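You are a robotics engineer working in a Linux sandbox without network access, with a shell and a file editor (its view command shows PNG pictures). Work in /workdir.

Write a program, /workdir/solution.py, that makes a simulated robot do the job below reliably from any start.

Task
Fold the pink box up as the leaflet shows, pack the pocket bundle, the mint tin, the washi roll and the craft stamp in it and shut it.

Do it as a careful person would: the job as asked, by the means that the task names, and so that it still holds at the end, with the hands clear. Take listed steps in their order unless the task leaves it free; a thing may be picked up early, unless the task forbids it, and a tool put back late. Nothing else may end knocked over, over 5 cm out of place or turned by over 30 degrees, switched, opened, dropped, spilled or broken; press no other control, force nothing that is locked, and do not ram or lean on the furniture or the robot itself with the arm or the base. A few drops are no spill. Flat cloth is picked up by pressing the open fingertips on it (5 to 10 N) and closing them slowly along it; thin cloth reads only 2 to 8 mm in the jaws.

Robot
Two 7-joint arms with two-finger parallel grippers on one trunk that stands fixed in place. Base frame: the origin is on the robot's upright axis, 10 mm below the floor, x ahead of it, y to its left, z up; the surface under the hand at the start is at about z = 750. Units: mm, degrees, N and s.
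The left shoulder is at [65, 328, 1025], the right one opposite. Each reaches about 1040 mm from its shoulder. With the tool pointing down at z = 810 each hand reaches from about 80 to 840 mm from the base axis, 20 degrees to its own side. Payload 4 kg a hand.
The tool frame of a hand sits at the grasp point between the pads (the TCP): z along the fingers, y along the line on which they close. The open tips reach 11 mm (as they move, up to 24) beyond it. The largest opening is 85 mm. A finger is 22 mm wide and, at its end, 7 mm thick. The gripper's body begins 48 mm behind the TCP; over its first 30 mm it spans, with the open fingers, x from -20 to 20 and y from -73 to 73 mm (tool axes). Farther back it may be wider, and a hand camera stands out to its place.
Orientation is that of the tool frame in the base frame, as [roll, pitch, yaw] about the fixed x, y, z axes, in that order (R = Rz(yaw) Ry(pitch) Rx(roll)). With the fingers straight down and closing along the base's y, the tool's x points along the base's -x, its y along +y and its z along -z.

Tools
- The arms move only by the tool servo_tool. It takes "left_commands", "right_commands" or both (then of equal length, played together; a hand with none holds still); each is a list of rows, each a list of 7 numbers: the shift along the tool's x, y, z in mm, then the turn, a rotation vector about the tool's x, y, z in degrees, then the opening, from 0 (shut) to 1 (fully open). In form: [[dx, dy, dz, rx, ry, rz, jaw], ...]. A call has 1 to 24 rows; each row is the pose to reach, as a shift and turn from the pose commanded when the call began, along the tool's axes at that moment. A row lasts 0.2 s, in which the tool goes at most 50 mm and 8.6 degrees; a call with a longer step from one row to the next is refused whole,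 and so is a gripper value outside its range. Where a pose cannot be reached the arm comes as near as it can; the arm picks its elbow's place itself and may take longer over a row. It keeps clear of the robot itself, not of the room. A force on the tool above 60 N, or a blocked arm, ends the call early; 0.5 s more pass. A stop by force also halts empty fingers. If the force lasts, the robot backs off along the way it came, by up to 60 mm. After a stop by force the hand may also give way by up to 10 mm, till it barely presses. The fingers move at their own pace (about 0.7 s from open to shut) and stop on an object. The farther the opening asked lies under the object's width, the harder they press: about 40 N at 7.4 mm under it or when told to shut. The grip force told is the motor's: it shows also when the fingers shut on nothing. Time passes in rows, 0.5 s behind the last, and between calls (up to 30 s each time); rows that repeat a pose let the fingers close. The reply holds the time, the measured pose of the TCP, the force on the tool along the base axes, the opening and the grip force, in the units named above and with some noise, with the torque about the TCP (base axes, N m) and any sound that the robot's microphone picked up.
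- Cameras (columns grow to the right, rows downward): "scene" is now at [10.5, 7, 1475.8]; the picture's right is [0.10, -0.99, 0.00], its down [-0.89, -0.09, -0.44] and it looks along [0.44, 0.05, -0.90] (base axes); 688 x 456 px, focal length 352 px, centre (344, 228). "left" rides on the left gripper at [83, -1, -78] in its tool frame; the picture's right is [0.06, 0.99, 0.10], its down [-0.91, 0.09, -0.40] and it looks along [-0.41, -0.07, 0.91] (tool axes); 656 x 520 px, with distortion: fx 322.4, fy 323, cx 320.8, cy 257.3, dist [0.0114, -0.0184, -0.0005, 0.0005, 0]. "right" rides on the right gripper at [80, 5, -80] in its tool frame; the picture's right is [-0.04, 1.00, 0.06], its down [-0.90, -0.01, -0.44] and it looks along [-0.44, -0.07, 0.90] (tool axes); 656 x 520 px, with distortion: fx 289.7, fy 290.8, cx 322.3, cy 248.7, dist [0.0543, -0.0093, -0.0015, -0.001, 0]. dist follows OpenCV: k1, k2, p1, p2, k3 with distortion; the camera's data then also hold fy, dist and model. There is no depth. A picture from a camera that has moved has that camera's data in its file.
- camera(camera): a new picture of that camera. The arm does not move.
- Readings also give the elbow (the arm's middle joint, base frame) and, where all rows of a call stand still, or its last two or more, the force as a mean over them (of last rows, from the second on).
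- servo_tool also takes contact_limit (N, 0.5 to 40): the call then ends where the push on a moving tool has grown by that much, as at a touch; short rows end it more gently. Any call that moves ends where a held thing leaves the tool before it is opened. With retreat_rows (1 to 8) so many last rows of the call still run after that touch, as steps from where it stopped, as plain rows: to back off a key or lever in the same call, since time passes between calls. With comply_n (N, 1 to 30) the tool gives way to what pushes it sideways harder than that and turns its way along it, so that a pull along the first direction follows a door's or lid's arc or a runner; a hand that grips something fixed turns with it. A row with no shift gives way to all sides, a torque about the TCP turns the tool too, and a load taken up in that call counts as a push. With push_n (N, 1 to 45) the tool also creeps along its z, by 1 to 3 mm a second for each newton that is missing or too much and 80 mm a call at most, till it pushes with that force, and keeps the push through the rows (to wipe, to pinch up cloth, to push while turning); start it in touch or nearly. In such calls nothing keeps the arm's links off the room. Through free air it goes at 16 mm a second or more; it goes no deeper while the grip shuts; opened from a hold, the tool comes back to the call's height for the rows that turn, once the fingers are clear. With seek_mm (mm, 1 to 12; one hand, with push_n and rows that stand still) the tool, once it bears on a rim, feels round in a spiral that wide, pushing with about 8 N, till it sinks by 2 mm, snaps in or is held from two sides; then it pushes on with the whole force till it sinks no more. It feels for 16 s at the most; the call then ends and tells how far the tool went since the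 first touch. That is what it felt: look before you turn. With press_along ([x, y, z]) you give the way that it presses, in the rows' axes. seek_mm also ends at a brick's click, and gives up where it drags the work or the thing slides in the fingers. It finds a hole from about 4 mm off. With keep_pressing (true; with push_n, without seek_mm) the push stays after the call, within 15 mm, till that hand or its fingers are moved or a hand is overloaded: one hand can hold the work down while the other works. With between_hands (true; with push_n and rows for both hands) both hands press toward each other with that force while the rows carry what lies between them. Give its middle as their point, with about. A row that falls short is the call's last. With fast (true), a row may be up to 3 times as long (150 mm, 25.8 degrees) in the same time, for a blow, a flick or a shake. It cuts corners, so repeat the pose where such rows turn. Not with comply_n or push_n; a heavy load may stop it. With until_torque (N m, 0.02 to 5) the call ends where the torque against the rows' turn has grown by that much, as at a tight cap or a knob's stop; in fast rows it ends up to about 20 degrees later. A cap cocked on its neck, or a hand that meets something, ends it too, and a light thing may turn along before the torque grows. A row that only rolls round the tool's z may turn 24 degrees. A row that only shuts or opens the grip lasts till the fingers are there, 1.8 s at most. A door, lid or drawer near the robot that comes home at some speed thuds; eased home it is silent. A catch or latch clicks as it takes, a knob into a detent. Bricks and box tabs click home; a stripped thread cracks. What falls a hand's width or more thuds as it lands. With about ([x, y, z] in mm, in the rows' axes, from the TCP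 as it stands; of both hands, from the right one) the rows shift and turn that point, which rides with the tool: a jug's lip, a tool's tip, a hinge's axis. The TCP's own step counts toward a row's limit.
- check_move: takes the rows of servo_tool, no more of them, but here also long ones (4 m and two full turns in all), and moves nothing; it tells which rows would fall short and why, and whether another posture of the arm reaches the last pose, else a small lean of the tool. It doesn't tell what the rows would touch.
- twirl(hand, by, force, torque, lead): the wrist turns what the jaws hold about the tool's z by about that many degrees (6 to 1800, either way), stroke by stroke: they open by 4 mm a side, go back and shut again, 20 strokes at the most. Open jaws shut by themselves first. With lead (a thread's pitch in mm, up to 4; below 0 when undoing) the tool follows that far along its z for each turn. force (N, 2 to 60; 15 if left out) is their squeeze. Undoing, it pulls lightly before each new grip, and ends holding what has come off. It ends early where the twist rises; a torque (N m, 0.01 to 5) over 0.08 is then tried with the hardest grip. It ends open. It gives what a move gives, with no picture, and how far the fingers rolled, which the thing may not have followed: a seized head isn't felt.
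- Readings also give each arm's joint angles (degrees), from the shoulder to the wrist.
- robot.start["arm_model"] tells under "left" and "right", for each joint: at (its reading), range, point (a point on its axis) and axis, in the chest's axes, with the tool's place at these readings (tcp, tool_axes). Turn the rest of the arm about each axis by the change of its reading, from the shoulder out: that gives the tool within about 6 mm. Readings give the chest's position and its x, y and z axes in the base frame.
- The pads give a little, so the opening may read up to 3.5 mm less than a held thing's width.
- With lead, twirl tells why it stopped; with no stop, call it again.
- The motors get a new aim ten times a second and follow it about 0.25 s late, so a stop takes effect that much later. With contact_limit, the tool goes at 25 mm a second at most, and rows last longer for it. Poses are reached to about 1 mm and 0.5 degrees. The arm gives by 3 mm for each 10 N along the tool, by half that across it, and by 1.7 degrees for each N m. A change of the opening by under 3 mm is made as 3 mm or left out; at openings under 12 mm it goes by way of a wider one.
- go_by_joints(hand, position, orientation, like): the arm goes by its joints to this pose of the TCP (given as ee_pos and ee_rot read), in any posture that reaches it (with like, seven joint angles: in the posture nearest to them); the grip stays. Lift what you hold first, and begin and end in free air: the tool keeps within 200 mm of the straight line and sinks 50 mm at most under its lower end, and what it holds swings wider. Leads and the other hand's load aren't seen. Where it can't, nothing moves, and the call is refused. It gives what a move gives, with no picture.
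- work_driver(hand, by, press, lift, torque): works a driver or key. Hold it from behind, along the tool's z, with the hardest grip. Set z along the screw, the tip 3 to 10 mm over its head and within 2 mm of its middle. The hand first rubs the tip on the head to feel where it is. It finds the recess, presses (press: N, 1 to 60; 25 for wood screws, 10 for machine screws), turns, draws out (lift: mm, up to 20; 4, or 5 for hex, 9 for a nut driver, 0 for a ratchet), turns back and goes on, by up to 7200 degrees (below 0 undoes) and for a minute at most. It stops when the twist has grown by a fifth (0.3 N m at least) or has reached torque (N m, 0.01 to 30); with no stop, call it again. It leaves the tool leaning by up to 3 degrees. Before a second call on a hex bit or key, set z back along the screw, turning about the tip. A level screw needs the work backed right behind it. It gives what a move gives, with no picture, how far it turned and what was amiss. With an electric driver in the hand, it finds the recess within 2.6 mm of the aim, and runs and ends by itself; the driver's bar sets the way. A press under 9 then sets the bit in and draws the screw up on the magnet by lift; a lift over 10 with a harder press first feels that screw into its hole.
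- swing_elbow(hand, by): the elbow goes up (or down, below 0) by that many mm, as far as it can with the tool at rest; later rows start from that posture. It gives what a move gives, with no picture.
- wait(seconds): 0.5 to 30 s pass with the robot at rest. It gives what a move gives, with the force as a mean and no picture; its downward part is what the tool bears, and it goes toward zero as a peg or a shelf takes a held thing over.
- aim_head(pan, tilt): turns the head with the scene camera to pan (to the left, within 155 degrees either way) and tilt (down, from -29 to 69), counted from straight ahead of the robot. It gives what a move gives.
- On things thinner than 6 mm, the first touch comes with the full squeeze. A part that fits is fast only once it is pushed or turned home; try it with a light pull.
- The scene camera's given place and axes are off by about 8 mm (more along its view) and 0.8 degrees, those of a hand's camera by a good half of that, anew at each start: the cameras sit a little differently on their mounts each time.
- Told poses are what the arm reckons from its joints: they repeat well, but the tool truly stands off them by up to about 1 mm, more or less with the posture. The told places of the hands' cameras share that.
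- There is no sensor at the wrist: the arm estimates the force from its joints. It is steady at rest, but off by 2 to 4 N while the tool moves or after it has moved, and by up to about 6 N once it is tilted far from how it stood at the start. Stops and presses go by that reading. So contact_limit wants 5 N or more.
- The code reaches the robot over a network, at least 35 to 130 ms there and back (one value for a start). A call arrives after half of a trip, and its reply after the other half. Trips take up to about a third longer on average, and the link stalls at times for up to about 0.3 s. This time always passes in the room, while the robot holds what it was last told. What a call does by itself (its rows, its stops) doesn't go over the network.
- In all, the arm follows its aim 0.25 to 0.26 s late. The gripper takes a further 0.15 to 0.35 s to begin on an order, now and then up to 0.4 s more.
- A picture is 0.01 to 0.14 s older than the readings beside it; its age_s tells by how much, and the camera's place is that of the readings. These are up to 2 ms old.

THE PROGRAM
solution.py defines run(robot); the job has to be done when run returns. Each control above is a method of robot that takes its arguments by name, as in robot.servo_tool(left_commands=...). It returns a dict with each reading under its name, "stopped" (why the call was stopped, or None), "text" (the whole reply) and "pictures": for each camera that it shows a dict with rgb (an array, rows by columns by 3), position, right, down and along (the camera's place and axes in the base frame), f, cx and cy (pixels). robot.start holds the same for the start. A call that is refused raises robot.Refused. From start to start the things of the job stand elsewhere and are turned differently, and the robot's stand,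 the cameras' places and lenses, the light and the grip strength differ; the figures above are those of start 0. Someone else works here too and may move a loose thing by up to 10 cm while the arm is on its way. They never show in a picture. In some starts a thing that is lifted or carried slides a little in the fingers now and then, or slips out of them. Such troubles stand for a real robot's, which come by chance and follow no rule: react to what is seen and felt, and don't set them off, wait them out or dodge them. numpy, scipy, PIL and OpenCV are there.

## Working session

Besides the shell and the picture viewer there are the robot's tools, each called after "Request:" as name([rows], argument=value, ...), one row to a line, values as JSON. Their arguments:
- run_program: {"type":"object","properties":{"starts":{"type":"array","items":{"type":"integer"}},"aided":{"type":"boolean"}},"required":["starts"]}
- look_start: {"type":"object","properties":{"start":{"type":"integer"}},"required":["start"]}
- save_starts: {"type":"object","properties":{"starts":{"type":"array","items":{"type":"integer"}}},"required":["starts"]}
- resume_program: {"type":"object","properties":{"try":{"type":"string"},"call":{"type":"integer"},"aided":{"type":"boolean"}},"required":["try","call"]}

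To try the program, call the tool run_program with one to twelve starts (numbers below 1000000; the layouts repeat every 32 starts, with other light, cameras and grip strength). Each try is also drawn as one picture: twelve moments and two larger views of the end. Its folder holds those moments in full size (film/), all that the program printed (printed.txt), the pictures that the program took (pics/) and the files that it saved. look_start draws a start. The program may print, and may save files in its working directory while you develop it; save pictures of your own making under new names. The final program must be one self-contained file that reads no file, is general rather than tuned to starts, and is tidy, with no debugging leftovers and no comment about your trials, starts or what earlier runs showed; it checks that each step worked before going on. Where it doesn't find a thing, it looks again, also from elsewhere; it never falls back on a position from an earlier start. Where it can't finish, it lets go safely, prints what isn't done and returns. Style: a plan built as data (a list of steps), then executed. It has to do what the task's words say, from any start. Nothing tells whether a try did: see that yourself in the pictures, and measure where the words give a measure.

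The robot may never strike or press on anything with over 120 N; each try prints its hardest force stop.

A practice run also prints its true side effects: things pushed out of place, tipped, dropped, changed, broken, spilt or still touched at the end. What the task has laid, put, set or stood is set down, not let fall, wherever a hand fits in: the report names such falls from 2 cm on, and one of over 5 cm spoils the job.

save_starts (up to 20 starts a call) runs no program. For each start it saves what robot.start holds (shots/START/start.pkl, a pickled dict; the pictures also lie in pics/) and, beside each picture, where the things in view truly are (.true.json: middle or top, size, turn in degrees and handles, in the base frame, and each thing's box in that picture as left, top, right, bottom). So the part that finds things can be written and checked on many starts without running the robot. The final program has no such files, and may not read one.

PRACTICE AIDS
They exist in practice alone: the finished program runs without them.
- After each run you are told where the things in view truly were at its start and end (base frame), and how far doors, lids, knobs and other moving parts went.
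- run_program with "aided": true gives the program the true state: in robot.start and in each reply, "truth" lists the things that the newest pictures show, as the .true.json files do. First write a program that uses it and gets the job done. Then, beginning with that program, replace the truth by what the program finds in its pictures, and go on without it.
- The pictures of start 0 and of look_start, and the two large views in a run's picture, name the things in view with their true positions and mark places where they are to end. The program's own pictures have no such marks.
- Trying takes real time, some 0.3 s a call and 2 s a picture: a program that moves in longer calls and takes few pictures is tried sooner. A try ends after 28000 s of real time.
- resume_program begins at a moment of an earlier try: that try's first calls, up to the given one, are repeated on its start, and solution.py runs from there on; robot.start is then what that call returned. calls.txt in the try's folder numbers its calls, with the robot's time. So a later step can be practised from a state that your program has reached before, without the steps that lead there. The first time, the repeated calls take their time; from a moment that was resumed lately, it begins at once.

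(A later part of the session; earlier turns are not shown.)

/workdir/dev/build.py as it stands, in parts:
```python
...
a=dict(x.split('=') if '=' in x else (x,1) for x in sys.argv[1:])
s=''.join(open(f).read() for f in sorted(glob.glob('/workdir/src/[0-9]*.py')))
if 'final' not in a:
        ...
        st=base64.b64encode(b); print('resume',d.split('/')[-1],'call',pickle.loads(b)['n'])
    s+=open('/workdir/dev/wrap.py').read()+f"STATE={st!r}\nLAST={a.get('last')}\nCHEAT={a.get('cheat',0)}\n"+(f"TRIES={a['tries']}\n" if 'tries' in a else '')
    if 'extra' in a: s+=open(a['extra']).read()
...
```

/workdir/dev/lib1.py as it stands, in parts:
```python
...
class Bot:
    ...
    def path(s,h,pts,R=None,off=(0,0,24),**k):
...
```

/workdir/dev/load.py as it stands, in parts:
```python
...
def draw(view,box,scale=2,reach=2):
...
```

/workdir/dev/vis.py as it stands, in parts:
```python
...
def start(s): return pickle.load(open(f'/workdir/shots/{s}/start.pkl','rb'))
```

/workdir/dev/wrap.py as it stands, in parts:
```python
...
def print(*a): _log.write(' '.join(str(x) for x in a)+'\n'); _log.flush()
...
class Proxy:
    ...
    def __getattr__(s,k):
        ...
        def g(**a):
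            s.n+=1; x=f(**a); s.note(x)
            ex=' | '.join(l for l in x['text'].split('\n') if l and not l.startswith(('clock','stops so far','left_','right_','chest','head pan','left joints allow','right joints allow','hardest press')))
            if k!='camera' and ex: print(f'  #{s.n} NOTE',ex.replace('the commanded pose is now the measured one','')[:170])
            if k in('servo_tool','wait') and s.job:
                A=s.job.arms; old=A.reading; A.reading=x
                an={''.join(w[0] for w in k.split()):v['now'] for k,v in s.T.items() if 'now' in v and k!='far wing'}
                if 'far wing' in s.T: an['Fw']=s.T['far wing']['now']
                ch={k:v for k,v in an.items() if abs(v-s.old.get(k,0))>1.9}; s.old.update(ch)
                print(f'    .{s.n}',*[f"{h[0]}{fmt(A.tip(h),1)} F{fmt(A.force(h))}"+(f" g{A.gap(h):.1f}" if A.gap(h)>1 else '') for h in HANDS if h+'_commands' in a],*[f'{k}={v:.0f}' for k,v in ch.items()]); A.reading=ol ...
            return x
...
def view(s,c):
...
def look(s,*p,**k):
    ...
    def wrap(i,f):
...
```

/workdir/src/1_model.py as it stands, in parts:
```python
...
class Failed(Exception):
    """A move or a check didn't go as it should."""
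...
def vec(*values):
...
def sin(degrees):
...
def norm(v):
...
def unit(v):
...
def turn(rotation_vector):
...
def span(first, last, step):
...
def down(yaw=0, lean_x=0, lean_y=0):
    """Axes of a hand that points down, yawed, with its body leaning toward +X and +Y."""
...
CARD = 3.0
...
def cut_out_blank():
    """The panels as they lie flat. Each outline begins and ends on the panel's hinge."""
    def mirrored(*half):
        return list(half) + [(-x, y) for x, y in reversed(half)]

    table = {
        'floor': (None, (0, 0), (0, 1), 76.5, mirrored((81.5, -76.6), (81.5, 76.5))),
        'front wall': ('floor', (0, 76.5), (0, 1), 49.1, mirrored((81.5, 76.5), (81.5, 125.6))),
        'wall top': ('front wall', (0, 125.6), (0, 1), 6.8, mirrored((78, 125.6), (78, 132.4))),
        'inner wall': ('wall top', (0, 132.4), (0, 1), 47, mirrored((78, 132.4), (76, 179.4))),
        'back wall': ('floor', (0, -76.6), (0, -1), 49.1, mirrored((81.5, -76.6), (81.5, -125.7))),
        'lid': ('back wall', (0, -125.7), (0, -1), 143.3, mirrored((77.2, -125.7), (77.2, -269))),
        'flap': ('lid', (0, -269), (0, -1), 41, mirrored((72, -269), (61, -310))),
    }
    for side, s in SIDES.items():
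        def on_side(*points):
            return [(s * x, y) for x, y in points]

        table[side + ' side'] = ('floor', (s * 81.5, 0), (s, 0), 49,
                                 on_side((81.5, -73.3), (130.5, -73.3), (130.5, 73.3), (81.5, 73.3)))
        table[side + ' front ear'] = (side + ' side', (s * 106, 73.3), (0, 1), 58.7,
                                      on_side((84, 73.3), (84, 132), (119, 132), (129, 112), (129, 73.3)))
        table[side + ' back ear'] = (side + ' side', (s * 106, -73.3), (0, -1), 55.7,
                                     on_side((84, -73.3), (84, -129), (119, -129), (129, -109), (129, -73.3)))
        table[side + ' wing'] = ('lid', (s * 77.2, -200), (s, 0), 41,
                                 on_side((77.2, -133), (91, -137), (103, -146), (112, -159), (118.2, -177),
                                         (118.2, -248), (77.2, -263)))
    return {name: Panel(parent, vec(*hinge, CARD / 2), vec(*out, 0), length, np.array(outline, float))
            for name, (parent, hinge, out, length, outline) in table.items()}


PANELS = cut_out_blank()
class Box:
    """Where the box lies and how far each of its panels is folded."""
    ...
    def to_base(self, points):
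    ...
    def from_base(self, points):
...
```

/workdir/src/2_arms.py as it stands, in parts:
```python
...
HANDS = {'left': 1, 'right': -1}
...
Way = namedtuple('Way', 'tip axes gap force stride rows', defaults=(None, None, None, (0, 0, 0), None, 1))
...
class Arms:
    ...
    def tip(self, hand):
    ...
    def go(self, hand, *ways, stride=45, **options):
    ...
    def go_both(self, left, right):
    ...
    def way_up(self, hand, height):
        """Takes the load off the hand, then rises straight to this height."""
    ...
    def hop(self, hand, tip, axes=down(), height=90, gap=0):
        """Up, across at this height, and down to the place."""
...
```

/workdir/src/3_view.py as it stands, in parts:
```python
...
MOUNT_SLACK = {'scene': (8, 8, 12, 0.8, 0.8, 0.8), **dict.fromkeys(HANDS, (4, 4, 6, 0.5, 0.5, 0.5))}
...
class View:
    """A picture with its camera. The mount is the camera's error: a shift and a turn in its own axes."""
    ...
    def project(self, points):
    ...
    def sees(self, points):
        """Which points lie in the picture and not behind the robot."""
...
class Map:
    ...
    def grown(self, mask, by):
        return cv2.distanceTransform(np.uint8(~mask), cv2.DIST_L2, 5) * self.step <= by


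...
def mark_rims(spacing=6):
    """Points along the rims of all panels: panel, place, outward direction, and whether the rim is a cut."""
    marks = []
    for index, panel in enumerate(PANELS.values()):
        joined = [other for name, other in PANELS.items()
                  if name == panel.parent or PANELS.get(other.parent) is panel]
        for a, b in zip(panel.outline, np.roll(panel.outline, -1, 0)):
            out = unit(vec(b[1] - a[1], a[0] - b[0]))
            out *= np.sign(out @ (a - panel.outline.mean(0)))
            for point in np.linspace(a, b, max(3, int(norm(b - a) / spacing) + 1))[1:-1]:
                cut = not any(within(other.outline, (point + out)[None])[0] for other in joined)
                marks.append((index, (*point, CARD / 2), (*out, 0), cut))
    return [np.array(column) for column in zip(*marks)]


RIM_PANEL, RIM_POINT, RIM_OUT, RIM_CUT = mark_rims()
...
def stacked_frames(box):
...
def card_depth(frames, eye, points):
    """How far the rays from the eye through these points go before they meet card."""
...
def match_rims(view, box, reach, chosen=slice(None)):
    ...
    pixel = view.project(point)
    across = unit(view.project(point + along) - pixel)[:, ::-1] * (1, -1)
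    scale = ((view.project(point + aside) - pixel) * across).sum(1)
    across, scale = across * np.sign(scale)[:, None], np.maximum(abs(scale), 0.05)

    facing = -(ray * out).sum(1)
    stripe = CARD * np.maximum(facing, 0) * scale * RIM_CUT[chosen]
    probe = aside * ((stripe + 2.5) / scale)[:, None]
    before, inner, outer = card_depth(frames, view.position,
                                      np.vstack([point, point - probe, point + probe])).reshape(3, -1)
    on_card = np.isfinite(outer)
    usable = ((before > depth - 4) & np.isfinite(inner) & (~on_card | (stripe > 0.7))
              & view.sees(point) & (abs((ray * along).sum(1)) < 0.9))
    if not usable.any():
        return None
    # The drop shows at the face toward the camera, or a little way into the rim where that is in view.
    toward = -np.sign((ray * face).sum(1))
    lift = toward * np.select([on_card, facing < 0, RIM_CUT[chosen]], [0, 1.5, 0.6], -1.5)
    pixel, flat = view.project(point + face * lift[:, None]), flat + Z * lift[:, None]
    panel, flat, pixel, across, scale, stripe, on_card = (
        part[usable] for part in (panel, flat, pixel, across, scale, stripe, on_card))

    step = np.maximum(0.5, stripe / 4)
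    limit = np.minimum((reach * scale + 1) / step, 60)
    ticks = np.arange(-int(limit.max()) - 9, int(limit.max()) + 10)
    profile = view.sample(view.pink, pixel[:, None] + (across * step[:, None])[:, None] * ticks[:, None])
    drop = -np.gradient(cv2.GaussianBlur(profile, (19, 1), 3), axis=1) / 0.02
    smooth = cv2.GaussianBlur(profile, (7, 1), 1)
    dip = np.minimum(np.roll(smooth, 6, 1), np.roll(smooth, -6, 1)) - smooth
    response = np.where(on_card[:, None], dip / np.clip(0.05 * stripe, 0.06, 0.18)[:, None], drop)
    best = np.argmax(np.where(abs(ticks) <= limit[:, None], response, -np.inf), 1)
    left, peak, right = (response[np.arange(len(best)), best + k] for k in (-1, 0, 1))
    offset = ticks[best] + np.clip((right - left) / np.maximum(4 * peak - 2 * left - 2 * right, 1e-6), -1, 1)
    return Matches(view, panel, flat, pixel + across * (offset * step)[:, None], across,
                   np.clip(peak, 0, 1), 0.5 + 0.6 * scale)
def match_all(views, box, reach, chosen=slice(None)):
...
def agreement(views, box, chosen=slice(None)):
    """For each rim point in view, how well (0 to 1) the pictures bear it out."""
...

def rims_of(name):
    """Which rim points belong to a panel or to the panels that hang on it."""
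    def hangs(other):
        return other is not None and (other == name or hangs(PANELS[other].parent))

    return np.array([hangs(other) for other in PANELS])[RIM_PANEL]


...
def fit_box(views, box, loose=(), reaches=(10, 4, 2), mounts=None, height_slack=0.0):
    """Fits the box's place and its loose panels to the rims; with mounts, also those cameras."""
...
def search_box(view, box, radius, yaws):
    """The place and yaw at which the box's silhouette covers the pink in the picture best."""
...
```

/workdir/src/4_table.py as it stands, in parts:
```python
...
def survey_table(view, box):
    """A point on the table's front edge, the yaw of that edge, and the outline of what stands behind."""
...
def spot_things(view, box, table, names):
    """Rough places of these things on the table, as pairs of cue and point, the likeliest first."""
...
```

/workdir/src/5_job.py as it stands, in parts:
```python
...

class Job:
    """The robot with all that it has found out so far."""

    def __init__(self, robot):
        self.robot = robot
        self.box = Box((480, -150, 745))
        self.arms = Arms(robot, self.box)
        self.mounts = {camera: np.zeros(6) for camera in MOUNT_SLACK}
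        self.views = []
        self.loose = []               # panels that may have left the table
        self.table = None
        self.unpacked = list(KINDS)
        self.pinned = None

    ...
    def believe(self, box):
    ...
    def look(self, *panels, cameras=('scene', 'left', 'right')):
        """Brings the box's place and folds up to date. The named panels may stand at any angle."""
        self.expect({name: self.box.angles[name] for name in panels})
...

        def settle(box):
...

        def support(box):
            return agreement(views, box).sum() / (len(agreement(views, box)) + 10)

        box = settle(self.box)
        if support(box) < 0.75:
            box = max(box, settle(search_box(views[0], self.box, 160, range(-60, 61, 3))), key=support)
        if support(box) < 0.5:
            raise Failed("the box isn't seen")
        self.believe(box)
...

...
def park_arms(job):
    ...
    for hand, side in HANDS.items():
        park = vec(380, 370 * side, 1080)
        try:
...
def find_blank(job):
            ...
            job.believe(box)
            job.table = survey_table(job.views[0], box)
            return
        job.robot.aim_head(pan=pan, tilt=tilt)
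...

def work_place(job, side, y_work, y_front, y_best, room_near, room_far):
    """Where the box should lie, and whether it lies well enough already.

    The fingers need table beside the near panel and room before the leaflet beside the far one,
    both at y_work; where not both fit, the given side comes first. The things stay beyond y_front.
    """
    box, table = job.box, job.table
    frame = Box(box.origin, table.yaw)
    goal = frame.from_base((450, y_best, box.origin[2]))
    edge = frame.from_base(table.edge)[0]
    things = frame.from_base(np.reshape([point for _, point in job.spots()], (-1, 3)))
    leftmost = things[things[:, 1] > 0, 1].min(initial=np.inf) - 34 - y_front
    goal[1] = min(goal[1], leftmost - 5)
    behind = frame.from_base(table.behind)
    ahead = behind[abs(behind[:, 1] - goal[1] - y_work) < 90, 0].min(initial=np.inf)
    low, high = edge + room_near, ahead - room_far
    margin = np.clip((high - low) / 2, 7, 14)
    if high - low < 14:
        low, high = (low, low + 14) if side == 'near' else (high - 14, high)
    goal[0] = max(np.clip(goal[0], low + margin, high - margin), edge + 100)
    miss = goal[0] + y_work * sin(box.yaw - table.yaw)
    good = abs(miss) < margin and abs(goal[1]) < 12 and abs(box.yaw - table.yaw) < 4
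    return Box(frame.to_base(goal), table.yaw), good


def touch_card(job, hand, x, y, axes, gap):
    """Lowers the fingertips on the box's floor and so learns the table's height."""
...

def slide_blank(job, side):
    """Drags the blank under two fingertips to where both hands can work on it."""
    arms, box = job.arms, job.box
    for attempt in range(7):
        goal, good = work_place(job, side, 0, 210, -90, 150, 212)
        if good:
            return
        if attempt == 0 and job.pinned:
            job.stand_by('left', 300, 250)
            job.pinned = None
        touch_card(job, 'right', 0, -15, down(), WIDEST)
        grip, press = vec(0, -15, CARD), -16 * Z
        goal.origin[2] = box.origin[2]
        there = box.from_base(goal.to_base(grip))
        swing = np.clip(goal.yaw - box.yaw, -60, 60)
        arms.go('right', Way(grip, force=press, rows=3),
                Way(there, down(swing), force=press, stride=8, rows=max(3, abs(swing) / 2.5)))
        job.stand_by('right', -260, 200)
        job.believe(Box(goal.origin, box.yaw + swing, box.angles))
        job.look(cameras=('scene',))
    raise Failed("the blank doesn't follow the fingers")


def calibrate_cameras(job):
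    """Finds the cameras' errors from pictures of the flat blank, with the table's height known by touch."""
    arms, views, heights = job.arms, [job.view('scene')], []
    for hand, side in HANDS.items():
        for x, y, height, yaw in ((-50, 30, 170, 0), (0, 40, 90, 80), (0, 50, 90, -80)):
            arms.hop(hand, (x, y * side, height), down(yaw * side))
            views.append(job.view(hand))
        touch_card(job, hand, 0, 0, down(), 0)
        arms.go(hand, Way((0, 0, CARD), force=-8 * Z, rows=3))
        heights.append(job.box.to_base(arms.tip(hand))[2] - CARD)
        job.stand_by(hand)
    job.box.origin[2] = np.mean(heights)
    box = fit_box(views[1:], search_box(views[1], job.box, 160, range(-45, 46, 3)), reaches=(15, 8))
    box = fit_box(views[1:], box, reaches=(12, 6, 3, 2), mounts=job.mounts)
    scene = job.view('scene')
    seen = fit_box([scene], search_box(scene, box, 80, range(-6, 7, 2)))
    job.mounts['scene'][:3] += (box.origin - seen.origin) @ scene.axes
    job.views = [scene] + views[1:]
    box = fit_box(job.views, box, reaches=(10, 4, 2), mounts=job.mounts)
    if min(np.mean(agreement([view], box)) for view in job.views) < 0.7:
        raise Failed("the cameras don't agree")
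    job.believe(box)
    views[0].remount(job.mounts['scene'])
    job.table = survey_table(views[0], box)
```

```bash
cd /workdir; ls runs | tail -2; dev/L 49 | grep -v '^    \.[0-9]* [lr][^r]*$' | head -40
```

```text
048_start0
049_start0
== 2 exp #7 t=23 [481,-89,746]-32.5 s0.98 e[5.9,7.3,-4.1,-0.5] 
    .11 l[-28.9,154.9,4.8] F[0,-1,18] r[30.9,-168.6,2.5] F[1,2,12]
    .12 l[-95.7,139.6,5.0] F[7,4,19] r[63.0,-151.7,2.6] F[-8,-5,13]
    .13 l[-94.9,139.4,12.6] F[-1,1,0] r[63.6,-150.2,12.9] F[-3,-0,-2]
RES 15 8 (20, -20, 0) [14,-14,1]
    .17 l[-29.0,155.0,5.0] F[1,1,30] r[30.3,-168.3,2.3] F[1,2,26]
    .18 l[-90.8,141.4,5.0] F[12,9,33] r[59.3,-153.9,2.3] F[-11,-7,29]
    .19 l[-90.1,140.8,13.0] F[1,-0,-1] r[60.6,-153.1,13.2] F[-1,1,-2]
RES 30 8 (20, -20, 0) [13,-11,1]
    .23 l[-28.5,154.4,5.0] F[1,1,18] r[31.6,-170.0,2.4] F[1,-1,12]
    .24 l[19.2,155.1,4.7] F[-8,2,20] r[-25.9,-169.7,2.8] F[5,-2,9]
    .25 l[20.7,154.5,13.5] F[-1,-0,1] r[-24.6,-168.8,12.3] F[-2,0,-3]
RES 15 25 (-20, 0, 0) [-14,0,0]
    .29 l[-29.1,154.6,5.1] F[0,-1,9] r[30.9,-168.7,2.7] F[-1,2,5]
    .30 l[-28.1,97.9,5.1] F[-1,4,10] r[30.1,-228.1,2.7] F[-1,3,5]
    .31 l[-26.8,97.7,13.1] F[-0,0,1] r[30.6,-227.3,12.5] F[-2,1,-2]
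RES 8 12 (0, 0, -60) [-1,1,-54]
    .35 l[-28.9,154.7,5.0] F[-0,0,26] r[31.2,-168.8,2.3] F[-0,1,22]
    .36 l[-31.1,206.5,4.8] F[0,-10,30] r[28.6,-116.1,2.4] F[-1,-12,25]
    .37 l[-30.0,206.3,13.5] F[-1,-1,1] r[29.5,-114.5,13.1] F[-1,-1,-2]
RES 25 25 (0, 0, 60) [0,-2,47]
    .41 l[-28.9,155.3,4.7] F[1,0,26] r[31.0,-168.6,2.4] F[-1,-0,22]
    .42 l[-37.2,155.9,4.9] F[10,-1,23] r[21.3,-168.5,2.4] F[7,-1,20]
    .43 l[-36.3,155.8,13.3] F[-1,1,0] r[22.8,-167.3,13.2] F[-2,-1,-3]
RES 25 4 (0, -15, 0) [0,-9,-0]
done: x
== end #43 t=76 [452,-90,750]-20.0 s0.18 e[8.3,-3.0,0.0,0.0] floor=0/0 front wall=0/0 wall top=-0/-0 inner wall=0/0 back wall=-0/-0 lid=0/0 flap=0/0 near side=-0/-0 near front ear=0/0 near b
```

```bash
cd /workdir; cat > dev/ed.py <<'E'
import re,glob
def _f(k): return glob.glob(f'/workdir/src/{k}_*.py')[0] if isinstance(k,int) else '/workdir/'+k
def rep(k,a,b,n=1):
    s=open(_f(k)).read(); assert s.count(a)>=1 and (n==0 or s.count(a)==n),(s.count(a),a); open(_f(k),'w').write(s.replace(a,b))
def fn(k,name,new):
    "replace a def (top level or method) by new text"
    s=open(_f(k)).read(); m=re.search(r'^( *)(def|class) '+name+r'\b',s,re.M); assert m,name; ind=len(m.group(1))
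    e=re.compile(r'\n+(?= {0,%d}[^ \n])|\n*\Z'%ind).search(s,m.end())
    open(_f(k),'w').write(s[:m.start()]+(new.strip('\n')+s[e.start():] if new else s[e.end():]))
E
python3 - <<'E'
import sys; sys.path.insert(0,'/workdir/dev')
from ed import *
fn(5,'spots','''
    def survey(self):
        """With both hands out of the way, looks over the box, the table and the things on it."""
        self.pinned = None
        self.arms.go_both(*[self.arms.way_up(hand, 130) + [Way(self.box.from_base(PARK * (1, side, 1)),
                                                               down(-self.box.yaw))]
                            for hand, side in HANDS.items()])
        self.look(cameras=('scene',))
        self.table = survey_table(self.views[0], self.box)
        self.spots = spot_things(self.views[0], self.box, self.table, self.unpacked)
''')
rep(5,"        self.table = None\n","        self.table = None\n        self.spots = []\n")
rep(5,"class Job:","PARK = vec(380, 370, 1070)\n\n\nclass Job:")
rep(5,"park = vec(380, 370 * side, 1080)","park = PARK * (1, side, 1)")
rep(5,"""            job.table = survey_table(job.views[0], box)
            return""","""            return job.survey()""")
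fn(5,'work_place','''
def work_place(job, side, y_work, y_front, y_best, room_near, room_far):
    """Where the box should lie, and whether it lies well enough already.

    The fingers need table beside the near panel and room before the leaflet beside the far one,
    both at y_work; where not both fit, the given side comes first. The things stay beyond y_front.
    """
    box, table = job.box, job.table
    frame = Box(box.origin, table.yaw)
    goal = frame.from_base((450, y_best, box.origin[2]))
    things = frame.from_base(np.reshape([point for _, point in job.spots], (-1, 3)))
    leftmost = things[things[:, 1] > 0, 1].min(initial=np.inf) - 34 - y_front
    goal[1] = min(goal[1], leftmost - 5)
    edge = frame.from_base(table.edge)[0]
    behind = frame.from_base(table.behind)
    low = edge + room_near
    high = behind[abs(behind[:, 1] - goal[1] - y_work) < 90, 0].min(initial=1000) - room_far
    if high - low < 16:
        low = low if side == 'near' else max(high - 16, edge + 90)
        high = low + 16
    margin = min((high - low) / 2, 14)
    goal[0] = np.clip(goal[0], low + margin, high - margin)
    good = (low < -y_work * sin(box.yaw - table.yaw) < high and abs(goal[0]) < 30
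            and leftmost > -8 and abs(goal[1]) < 25 and abs(box.yaw - table.yaw) < 5)
    return Box(frame.to_base(goal), table.yaw), good
''')
fn(5,'touch_card','''
def touch_card(job, hand, x, y):
    """Lowers the shut fingers on flat card and so learns the table's height."""
    arms = job.arms
    arms.hop(hand, (x, y, 28))
    if not arms.go(hand, (x, y, -30), stride=3, contact_limit=7):
        raise Failed("the card isn't felt")
    for _ in range(5):
        arms.go(hand, Way((x, y, arms.tip(hand)[2]), force=-9 * Z, rows=3))
        if arms.force(hand)[2] > 4:
            job.box.origin[2] += arms.tip(hand)[2] - CARD
            return
    raise Failed("the card isn't felt")
''')
fn(5,'slide_blank','''
def slide_blank(job, side):
    """Drags the blank under a fingertip of each hand to where both can work on it."""
    arms, box = job.arms, job.box
    for _ in range(7):
        goal, good = work_place(job, side, 0, 210, -90, 150, 212)
        if good:
            return
        # The fingers slip a little on the card, so they go farther than it should.
        swing, shift = 1.15 * np.clip(goal.yaw - box.yaw, -50, 50), 1.1 * box.from_base(goal.origin)
        grips = {'left': (vec(-30, 155, CARD), down(0, -10, 18)),
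                 'right': (vec(np.clip(swing, -30, 40), -170, CARD), down())}
        touch_card(job, 'right', *grips['right'][0][:2])
        arms.hop('left', grips['left'][0] + 7 * Z, grips['left'][1])
        strokes = []
        for grip, axes in grips.values():
            force = 4 * unit(turn(swing * Z) @ grip + shift - grip) - 10 * Z
            strokes.append([Way(grip, force=-10 * Z, rows=4)] + [
                Way(turn(part * swing * Z) @ grip + part * shift, turn(part * swing * Z) @ axes, force=force)
                for part in span(0, 1, 10 / (3 * abs(swing) + norm(shift)))])
        arms.go_both(*strokes)
        job.believe(Box((*goal.origin[:2], box.origin[2]), box.yaw + swing / 1.15, box.angles))
        job.survey()
    raise Failed("the blank doesn't follow the fingers")
''')
fn(5,'calibrate_cameras','''
def calibrate_cameras(job):
    """Finds the cameras' errors from pictures of the flat blank, with the table's height known by touch."""
    arms, views, heights = job.arms, [], []
    for hand, side in HANDS.items():
        touch_card(job, hand, 0, 50 * side)
        heights.append(job.box.origin[2])
        for x, height, yaw in ((0, 90, 80), (0, 90, -80), (-50, 170, 0)):
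            arms.hop(hand, (x, 50 * side, height), down(yaw * side))
            views.append(job.view(hand))
        arms.go(hand, job.box.from_base(PARK * (1, side, 1)))
    job.box.origin[2] = np.mean(heights)
    mounts = {camera: mount.copy() for camera, mount in job.mounts.items()}
    box = fit_box(views, search_box(views[-1], job.box, 160, range(-45, 46, 3)), reaches=(15, 8))
    box = fit_box(views, box, reaches=(12, 6, 3, 2), mounts=mounts)
    scene = job.view('scene')
    seen = fit_box([scene], search_box(scene, box, 80, range(-6, 7, 2)))
    mounts['scene'][:3] += (box.origin - seen.origin) @ scene.axes
    box = fit_box(views + [scene], box, reaches=(10, 4, 2), mounts=mounts)
    if min(support([view], box) for view in views + [scene]) < 0.7:
        raise Failed("the cameras don't agree")
    job.mounts = mounts
    job.believe(box)
    job.survey()
''')
rep(5,"""        def support(box):
            return agreement(views, box).sum() / (len(agreement(views, box)) + 10)

        box = settle(self.box)
        if support(box) < 0.75:
            box = max(box, settle(search_box(views[0], self.box, 160, range(-60, 61, 3))), key=support)
        if support(box) < 0.5:""","""        box = settle(self.box)
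        if support(views, box) < 0.75:
            moved = settle(search_box(views[0], self.box, 160, range(-60, 61, 3)))
            box = max(box, moved, key=lambda box: support(views, box))
        if support(views, box) < 0.5:""")
rep(3,"def rims_of(",'''def support(views, box):
    """The share of the box's rims that the pictures bear out."""
    strengths = agreement(views, box)
    return strengths.sum() / (len(strengths) + 10)


def rims_of(''')
rep(3,"cv2.DIST_L2, 5) * self.step <= by","cv2.DIST_L2, 5) <= by / self.step")
rep('dev/wrap.py',"if k!='camera' and ex:","if k!='camera' and ex and 'as much as was asked' not in ex:")
E
dev/build.py cheat=1 tries=1
```

```text
(no output)
```

Request:
run_program(starts=[0], aided=true)

```text
start 0: the program ran to its end; ended at 112 s after 46 calls; force stops 0; side effects: none; picture: runs/050_start0/film.png
truly, at the start (base frame, mm): pink box middle [475.0, -96.0, 751.0], turned 148.0 degrees; pocket bundle middle [503.0, 318.0, 758.0], turned -71.0 degrees; pink box inside top [474.0, -98.0, 753.0], turned 148.0 degrees; mint tin middle [367.0, 308.0, 760.0], turned 6.0 degrees; washi roll middle [351.0, 201.0, 759.0], turned -7.0 degrees; craft stamp middle [517.0, 243.0, 760.0], turned 109.0 degrees; pink box right side middle [385.0, -40.0, 751.0], turned to -0.0 degrees (shut 90.0, open 0.0); pink box back wall middle [421.0, -182.0, 751.0], turned to -0.0 degrees (shut 90.0, open 0.0); pink box front wall middle [529.0, -11.0, 751.0], turned to -0.0 degrees (shut 90.0, open 0.0); pink box right back ear middle [332.0, -125.0, 751.0], turned to 0.0 degrees (shut 90.0, open 0.0); pink box right front ear middle [440.0, 47.0, 751.0], turned to -0.0 degrees (shut 90.0, open 0.0); pink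 box wall top middle [544.0, 13.0, 751.0], turned to -0.0 degrees (shut 90.0, open 0.0); pink box left side middle [565.0, -153.0, 751.0], turned to -0.0 degrees (shut 90.0, open 0.0); pink box inner wall middle [558.0, 36.0, 751.0], turned to 0.0 degrees (shut 90.0, open 0.0); pink box left back ear middle [511.0, -238.0, 751.0], turned to 0.0 degrees (shut 90.0, open 0.0); pink box left front ear middle [619.0, -66.0, 751.0], turned to -0.0 degrees (shut 90.0, open 0.0)
truly, at the end (base frame, mm): pink box middle [420.0, -102.0, 751.0], turned -174.0 degrees; pocket bundle middle [503.0, 318.0, 758.0], turned -71.0 degrees; pink box inside top [421.0, -103.0, 753.0], turned -174.0 degrees; mint tin middle [367.0, 308.0, 760.0], turned 6.0 degrees; washi roll middle [351.0, 201.0, 759.0], turned -7.0 degrees; craft stamp middle [517.0, 243.0, 760.0], turned 109.0 degrees; pink box right lid wing middle [347.0, -311.0, 751.0], turned to 0.1 degrees (shut 90.0, open 0.0); pink box lid flap middle [451.0, -389.0, 751.0], turned to 0.2 degrees (shut 90.0, open 0.0); pink box lid middle [442.0, -298.0, 751.0], turned to -0.0 degrees (shut 90.0, open 0.0); pink box right back ear middle [326.0, -213.0, 751.0], turned to 0.0 degrees (shut 90.0, open 0.0); pink box back wall middle [431.0, -202.0, 751.0], turned to -0.0 degrees (shut 90.0, open 0.0); pink box left lid wing middle [537.0, -291.0, 751.0], turned to 0.1 degrees (shut 90.0, open 0.0); pink box left back ear middle [537.0, -190.0, 751.0], turned to 0.0 degrees (shut 90.0, open 0.0); pink box right side middle [315.0, -113.0, 751.0], turned to 0.0 degrees (shut 90.0, open 0.0)
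truly, parts that move: pink box right side turns from 90 (shut) to 0 (open) degrees: -0 at the start, -0 to -0 on the way, 0 at the end; pink box back wall turns from 90 (shut) to 0 (open) degrees: -0 at the start, -0 to -0 on the way, -0 at the end; pink box front wall turns from 90 (shut) to 0 (open) degrees: -0 at the start, -0 to -0 on the way, 0 at the end; pink box right back ear turns from 90 (shut) to 0 (open) degrees: 0 at the start, 0 to 0 on the way, 0 at the end; pink box right front ear turns from 90 (shut) to 0 (open) degrees: -0 at the start, -0 to -0 on the way, 0 at the end; pink box wall top turns from 90 (shut) to 0 (open) degrees: -0 at the start, -0.1 to -0 on the way, -0 at the end; pink box left side turns from 90 (shut) to 0 (open) degrees: -0 at the start, -0 to -0 on the way, 0 at the end; pink box inner wall turns from 90 (shut) to 0 (open) degrees: 0 at the start, 0 to 0.1 on the way, 0 at the end
```

```bash
cd /workdir; dev/L -s 50
```

```text
--- /workdir/runs/050_start0
== 0 park_arms #0 t=0 [480,-150,745]0.0 e[5.0,-53.8,-4.8,32.0] 
== 1 find_blank #5 t=23 [480,-150,745]0.0 e[5.2,-53.7,-4.8,32.0] 
  look #8 t=24 [481,-89,745]-32.5 s0.98 e[6.0,7.1,-4.5,-0.5] 
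== 2 slide_blank near #8 t=24 [481,-89,745]-32.5 s0.98 e[6.0,7.1,-4.5,-0.5] 
  look #16 t=45 [437,-90,749]4.7 s0.99 e[3.4,8.6,-0.4,-0.3] 
  look #23 t=62 [424,-93,749]6.1 s0.99 e[3.5,9.0,-0.3,0.1] 
== 3 calibrate_cameras #23 t=62 [424,-93,749]6.1 s0.99 e[3.5,9.0,-0.3,0.1] 
check the cameras: the cameras don't agree
NOT DONE: check the cameras; fold the near side up; make room behind; fold the far side up; fold the far back ear in; fold the near back ear in; fold the far front ear in; fold the near fron
== end #46 t=112 [424,-93,749]6.1 s0.99 e[3.5,8.7,-0.3,0.1] floor=0/0 front wall=0/0 wall top=0/-0 inner wall=0/0 back wall=0/-0 lid=0/-0 flap=0/0 near side=0/0 near front ear=0/0 near back 
```

```bash
cd /workdir; cat >> dev/load.py <<'E'
def rundir(r): return glob.glob(f'/workdir/runs/{int(r):03d}_*')[0]
def recs(r): return pickle.load(open(rundir(r)+'/rec.pkl','rb'))['rec']
def getview(r,x,mount=None):
    rgb=cv2.imread(f"{rundir(r)}/pics/{x['n']:03d}_{x['cam']}.png")[...,::-1]
    v=View(x['cam'],{**x['pic'],'rgb':rgb},x['balls'],x['mount'] if mount is None else mount); v.n=x['n']; v.rec=x; return v
def vrecs(r): return {x['n']:x for x in recs(r) if x['kind']=='view'}
def sheet(ims,cols,f='/workdir/v/a.png'):
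    H=max(i.shape[0] for i in ims);W=max(i.shape[1] for i in ims); M=np.zeros((-(-len(ims)//cols)*H,cols*W,3),'u1')
    for k,i in enumerate(ims): M[k//cols*H:k//cols*H+i.shape[0],k%cols*W:k%cols*W+i.shape[1]]=i
    cv2.imwrite(f,M)
E
cat > /tmp/t4.py <<'E'
exec(open('/workdir/dev/load.py').read())
R=vrecs(50); print([(n,x['cam']) for n,x in R.items()],sorted(os.listdir(rundir(50)+'/pics'))[-6:])
V=[getview(50,x) for x in list(R.values())[-7:]]; views=V[:6]; scene=V[6]; b0=Box(**scene.rec['box'])
mounts={c:np.zeros(6) for c in MOUNT_SLACK}
def show(b): print(b.origin,round(b.yaw,1),[round(support([v],b),2) for v in V],*mounts.values())
box=search_box(views[-1], b0, 160, range(-45, 46, 3)); show(box)
box = fit_box(views, box, reaches=(15, 8)); show(box)
box = fit_box(views, box, reaches=(12, 6, 3, 2), mounts=mounts); show(box)
sheet([draw(v,box,1) for v in views],3)
E
python3 /tmp/t4.py | sed 's/np.float64//g'
```

```text
[(6, 'scene'), (8, 'scene'), (16, 'scene'), (23, 'scene'), (28, 'left'), (30, 'left'), (32, 'left'), (38, 'right'), (40, 'right'), (42, 'right'), (44, 'scene')] ['051_right.json', '051_right.png', '053_right.json', '053_right.png', '056_scene.json', '056_scene.png'][ WARN:0@0.270] global loadsave.cpp:275 findDecoder imread_('/workdir/runs/050_start0/pics/028_left.png'): can't open/read file: check file path/integrity
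Traceback (most recent call last):
  File "/tmp/t4.py", line 3, in <module>
    V=[getview(50,x) for x in list(R.values())[-7:]]; views=V[:6]; scene=V[6]; b0=Box(**scene.rec['box'])
       ~~~~~~~^^^^^^
  File "<string>", line 20, in getview
TypeError: 'NoneType' object is not subscriptable
```

View /workdir/v/a.png

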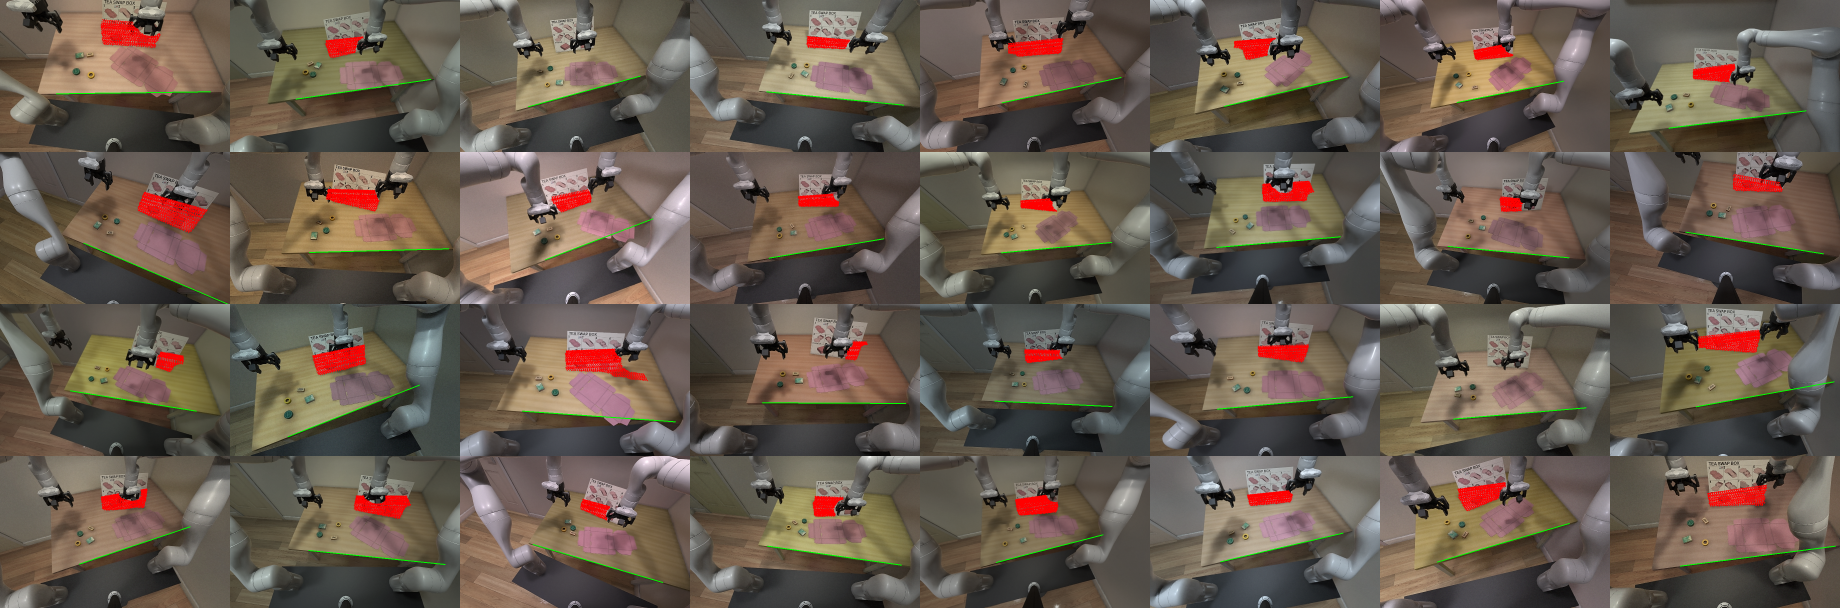

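```bash
cd /workdir; python3 - <<'E'
import sys; sys.path.insert(0,'/workdir/dev')
from ed import *
rep('dev/load.py',"""def recs(r): return pickle.load(open(rundir(r)+'/rec.pkl','rb'))['rec']""","""def recs(r):
    R=pickle.load(open(rundir(r)+'/rec.pkl','rb'))['rec']; F=sorted(glob.glob(rundir(r)+'/pics/*.png'),key=lambda f:int(f.split('/')[-1].split('_')[0])); V=[x for x in R if x['kind']=='view']
    assert len(F)>=len(V),(len(F),len(V))
    for x,f in zip(V,F[-len(V):]): assert x['cam'] in f; x['file']=f
    return R""")
rep('dev/load.py','''f"{rundir(r)}/pics/{x['n']:03d}_{x['cam']}.png"''',"x['file']")
E
python3 /tmp/t4.py | sed 's/np.float64//g' | tail -3
```

```text
[ 423.8 -101.1  749.4] 6.1 [(0.16), (0.11), (0.3), (0.3), (0.41), (0.62), (0.77)] [0. 0. 0. 0. 0. 0.] [0. 0. 0. 0. 0. 0.] [0. 0. 0. 0. 0. 0.]
[ 420.  -101.6  749.4] 6.7 [(0.17), (0.33), (0.44), (0.48), (0.34), (0.68), (0.72)] [0. 0. 0. 0. 0. 0.] [0. 0. 0. 0. 0. 0.] [0. 0. 0. 0. 0. 0.]
[ 420.3 -101.5  749.4] 6.5 [(0.64), (0.63), (0.69), (0.89), (0.82), (0.85), (0.73)] [ 0. -0. -0. -0.  0.  0.] [  3.8  -2.7 -12.5  -0.1   0.   -0.2] [ 2.1  0.2 -6.6 -0.3  0.  -0.3]
```

View /workdir/v/a.png

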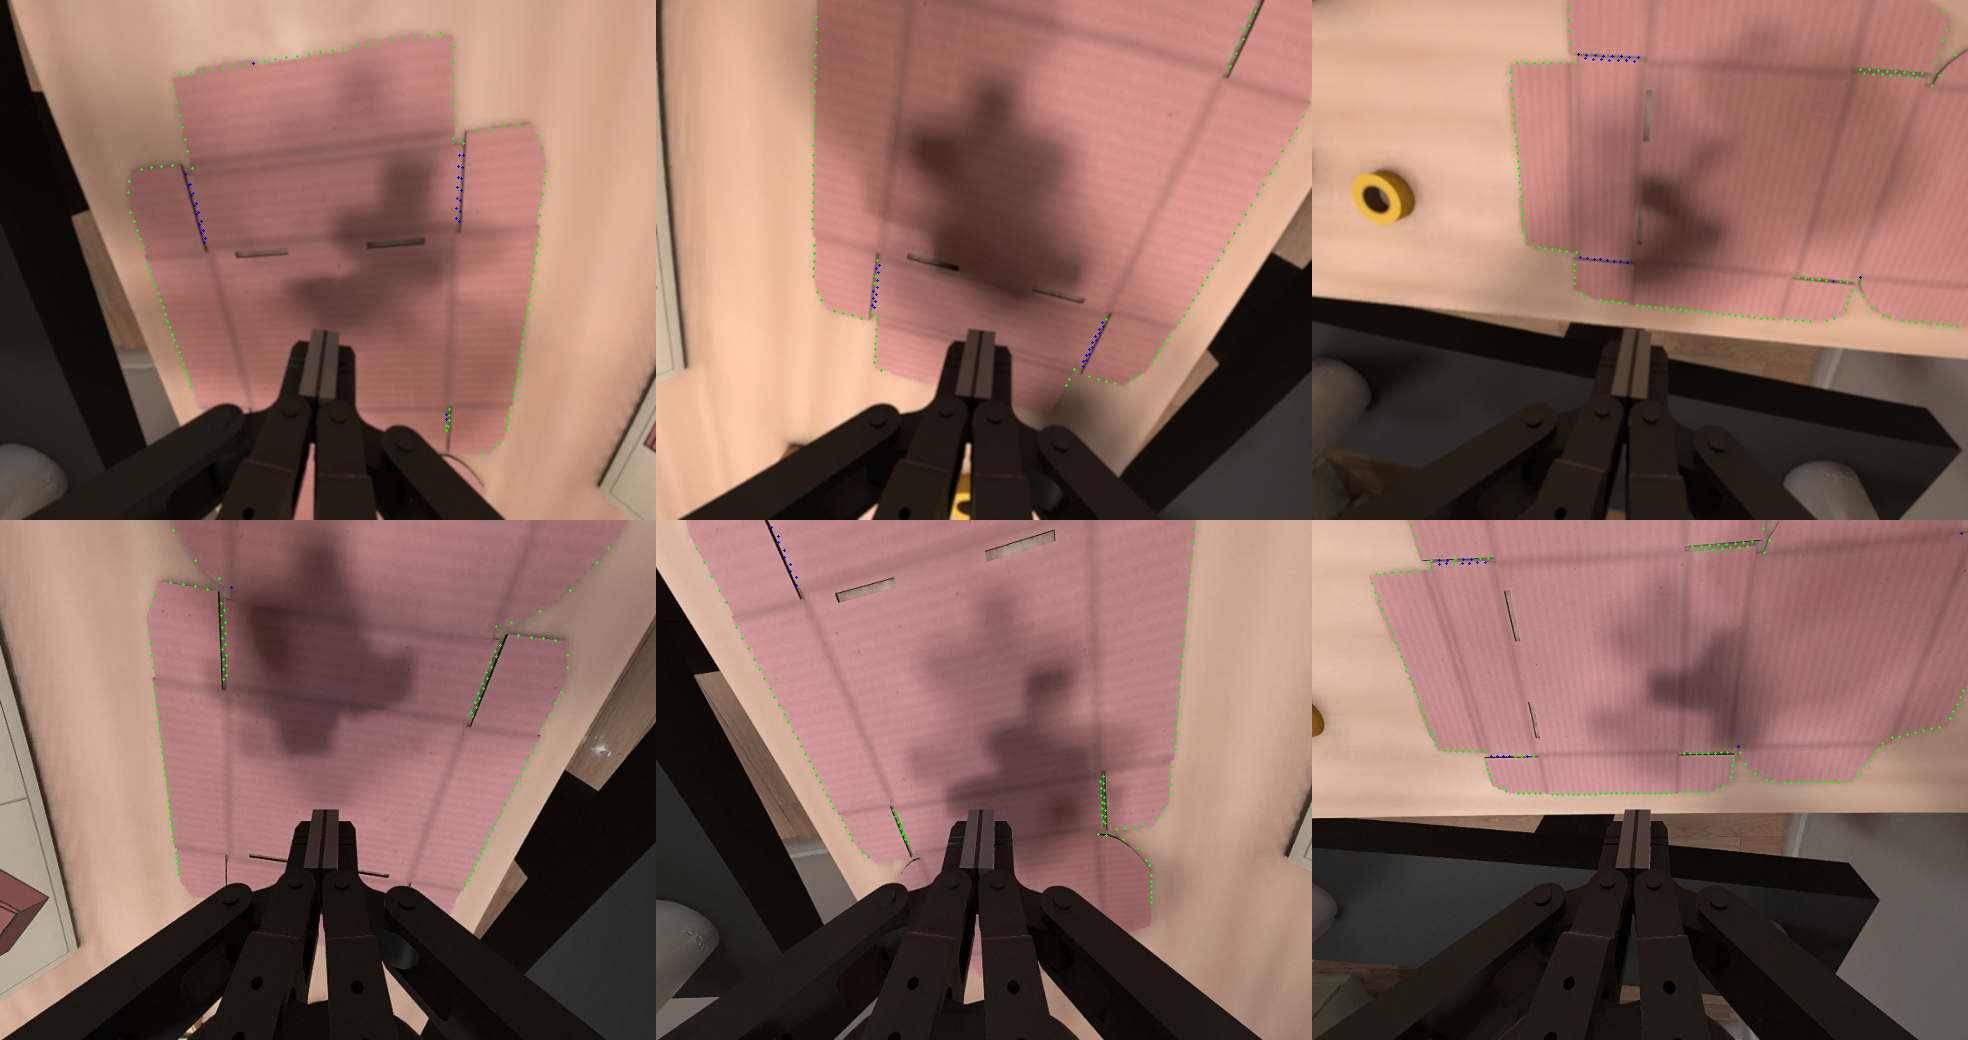

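```bash
cd /workdir; python3 - <<'E'
import sys; sys.path.insert(0,'/workdir/dev')
from ed import *
rep(3,"""    before, inner, outer = card_depth(frames, view.position,
                                      np.vstack([point, point - probe, point + probe])).reshape(3, -1)
    on_card = np.isfinite(outer)
    usable = ((before > depth - 4) & np.isfinite(inner) & (~on_card | (stripe > 0.7))
              & view.sees(point) & (abs((ray * along).sum(1)) < 0.9))""","""    before, inner, outer, beyond = card_depth(
        frames, view.position, np.vstack([point + k * probe for k in (0, -1, 1, 2.2)])).reshape(4, -1)
    on_card = np.isfinite(outer)
    usable = ((before > depth - 4) & np.isfinite(inner) & view.sees(point) & (abs((ray * along).sum(1)) < 0.9)
              & np.where(on_card, (stripe > 0.7) & (outer > depth + 12), np.isinf(beyond)))""")
E
cat >> dev/load.py <<'E'
def edge_res(V,box,D):
    A,T=stacked_frames(box)
    for m in match_all(V,box,3):
        px=m.view.project(np.einsum('nij,nj->ni',A[m.panel],m.point)+T[m.panel]); r=((m.pixel-px)*m.across).sum(1)/((m.slack-.5)/.6)
        for k,p,x,s in zip(m.panel,m.point,r,m.strength):
            i=np.argmin(norm((RIM_POINT-p)[:,:2])+99*(RIM_PANEL!=k)); o=RIM_OUT[i]
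            if s>.6: D.setdefault((list(PANELS)[k].replace('near ','').replace('far ',''),round(float(o[0]*np.sign(p[0])),2)+0,round(float(o[1]),2)+0),[]).append(x)
    return D
E
cat >> /tmp/t4.py <<'E'
for k,v in sorted(edge_res(views,box,{}).items()): print(k,len(v),np.percentile(v,[15,50,85]))
E
python3 /tmp/t4.py | sed 's/np.float64//g' | tail -n +4
```

```text
[ 420.3 -101.6  749.4] 6.4 [(0.72), (0.72), (0.75), (0.86), (0.86), (0.88), (0.74)] [-0. -0.  0.  0.  0.  0.] [  3.7  -2.7 -12.5  -0.1   0.1  -0.1] [ 1.9  0.2 -6.6 -0.3  0.1 -0.3]
('back ear', 0.0, -1.0) 26 [0.  0.7 1. ]
('back ear', 0.89, -0.45) 15 [-0.2  0.1  0.2]
('back ear', 1.0, 0.0) 28 [-0.7 -0.3 -0.1]
('flap', 0.0, -1.0) 5 [0.4 0.5 0.5]
('flap', 0.97, -0.26) 6 [0.3 0.4 0.5]
('front ear', 0.0, 1.0) 31 [0.3 0.6 0.9]
('front ear', 0.89, 0.45) 12 [-0.3 -0.2 -0. ]
('front ear', 1.0, 0.0) 40 [-0.6 -0.5 -0.3]
('inner wall', 0.0, 1.0) 73 [-0.9  0.1  2.4]
('inner wall', 1.0, 0.04) 44 [-0.2  0.2  0.4]
('lid', 0.0, -1.0) 1 [1.8 1.8 1.8]
('lid', 1.0, 0.0) 4 [1.  1.  1.1]
('side', 1.0, 0.0) 223 [-0.2 -0.   0.1]
('wall top', 1.0, 0.0) 7 [0.4 0.5 0.6]
('wing', 0.28, 0.96) 3 [1.6 2.  2.2]
('wing', 0.34, -0.94) 6 [-0.6 -0.4 -0.2]
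('wing', 0.6, 0.8) 6 [-1.3 -1.  -0.6]
('wing', 0.82, 0.57) 5 [-2.8 -2.2 -1.8]
('wing', 0.95, 0.33) 8 [-1.9 -1.3 -0.9]
('wing', 1.0, 0.0) 25 [-0.2  0.1  0.3]
```

```bash
cd /workdir; python3 - <<'E'
import sys; sys.path.insert(0,'/workdir/dev')
from ed import *
rep(3,"axis=1) / 0.02","axis=1) / 0.014")
rep(1,"(84, 132), (119, 132), (129, 112), (129, 73.3)","(84, 132.6), (118.5, 132.6), (128.6, 112), (128.6, 73.3)")
rep(1,"(84, -129), (119, -129), (129, -109), (129, -73.3)","(84, -129.7), (118.7, -129.7), (128.6, -110), (128.6, -73.3)")
rep(1,"(77.2, -133), (91, -137), (103, -146), (112, -159), (118.2, -177)","(77.2, -131), (91, -136.5), (101.5, -146.5), (110, -160), (118.2, -180)")
rep(1,"(76, 179.4)","(76.2, 178.8)")
rep(3,"""                cut = not any(""","""                if point[1] > 175 and 24 < abs(point[0]) < 66:
                    continue          # the inner wall's tabs
                cut = not any(""")
rep(3,"(len(strengths) + 10)","(len(strengths) + 5)")
E
dev/build.py cheat=1 tries=1 res=50:3
```

```text
resume 050_start0 call 23
```

Request:
resume_program(try="050_start0", call=23, aided=true)

```text
start 0: the program ran to its end; ended at 668 s after 343 calls; force stops 0; side effects: none; picture: runs/051_start0/film.png
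truly, at the start (base frame, mm): pink box middle [475.0, -96.0, 751.0], turned 148.0 degrees; pocket bundle middle [503.0, 318.0, 758.0], turned -71.0 degrees; pink box inside top [474.0, -98.0, 753.0], turned 148.0 degrees; mint tin middle [367.0, 308.0, 760.0], turned 6.0 degrees; washi roll middle [351.0, 201.0, 759.0], turned -7.0 degrees; craft stamp middle [517.0, 243.0, 760.0], turned 109.0 degrees; pink box right side middle [385.0, -40.0, 751.0], turned to -0.0 degrees (shut 90.0, open 0.0); pink box back wall middle [421.0, -182.0, 751.0], turned to -0.0 degrees (shut 90.0, open 0.0); pink box front wall middle [529.0, -11.0, 751.0], turned to -0.0 degrees (shut 90.0, open 0.0); pink box right back ear middle [332.0, -125.0, 751.0], turned to 0.0 degrees (shut 90.0, open 0.0); pink box right front ear middle [440.0, 47.0, 751.0], turned to -0.0 degrees (shut 90.0, open 0.0); pink box wall top middle [544.0, 13.0, 751.0], turned to -0.0 degrees (shut 90.0, open 0.0); pink box left side middle [565.0, -153.0, 751.0], turned to -0.0 degrees (shut 90.0, open 0.0); pink box inner wall middle [558.0, 36.0, 751.0], turned to 0.0 degrees (shut 90.0, open 0.0); pink box left back ear middle [511.0, -238.0, 751.0], turned to 0.0 degrees (shut 90.0, open 0.0); pink box left front ear middle [619.0, -66.0, 751.0], turned to -0.0 degrees (shut 90.0, open 0.0)
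truly, at the end (base frame, mm): pink box middle [409.0, 10.0, 751.0], turned -172.0 degrees; pocket bundle middle [503.0, 318.0, 758.0], turned -71.0 degrees; pink box inside top [409.0, 8.0, 753.0], turned -172.0 degrees; mint tin middle [367.0, 308.0, 760.0], turned 6.0 degrees; washi roll middle [351.0, 201.0, 759.0], turned -7.0 degrees; craft stamp middle [517.0, 243.0, 760.0], turned 109.0 degrees; pink box wall top middle [399.0, 83.0, 800.0], turned to 89.6 degrees (shut 90.0, open 0.0); pink box lid flap middle [417.0, -45.0, 942.0], turned to 27.1 degrees (shut 90.0, open 0.0); pink box lid middle [421.0, -77.0, 859.0], turned to 53.5 degrees (shut 90.0, open 0.0); pink box front wall middle [399.0, 86.0, 776.0], turned to 89.4 degrees (shut 90.0, open 0.0); pink box inner wall middle [400.0, 79.0, 776.0], turned to 89.5 degrees (shut 90.0, open 0.0); pink box left lid wing middle [495.0, -48.0, 857.0], turned to 89.7 degrees (shut 90.0, open 0.0); pink box right lid wing middle [344.0, -69.0, 857.0], turned to 96.1 degrees (shut 90.0, open 0.0); pink box back wall middle [422.0, -81.0, 771.0], turned to 51.9 degrees (shut 90.0, open 0.0); pink box right side middle [328.0, -1.0, 776.0], turned to 89.3 degrees (shut 90.0, open 0.0); pink box left back ear middle [473.0, -57.0, 776.0], turned to 86.6 degrees (shut 90.0, open 0.0)
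truly, parts that move: pink box right side turns from 90 (shut) to 0 (open) degrees: -0 at the start, -0 to 143.7 on the way, 89.3 at the end; pink box back wall turns from 90 (shut) to 0 (open) degrees: -0 at the start, -0.1 to 90.6 on the way, 51.9 at the end; pink box front wall turns from 90 (shut) to 0 (open) degrees: -0 at the start, -0 to 90.6 on the way, 89.4 at the end; pink box right back ear turns from 90 (shut) to 0 (open) degrees: 0 at the start, -21.3 to 161.9 on the way, 88.3 at the end; pink box right front ear turns from 90 (shut) to 0 (open) degrees: -0 at the start, -21.3 to 147.8 on the way, 89.6 at the end; pink box wall top turns from 90 (shut) to 0 (open) degrees: -0 at the start, -0.1 to 97.9 on the way, 89.6 at the end; pink box left side turns from 90 (shut) to 0 (open) degrees: -0 at the start, -0 to 142.7 on the way, 89.2 at the end; pink box inner wall turns from 90 (shut) to 0 (open) degrees: 0 at the start, 0 to 105.1 on the way, 89.5 at the end
```

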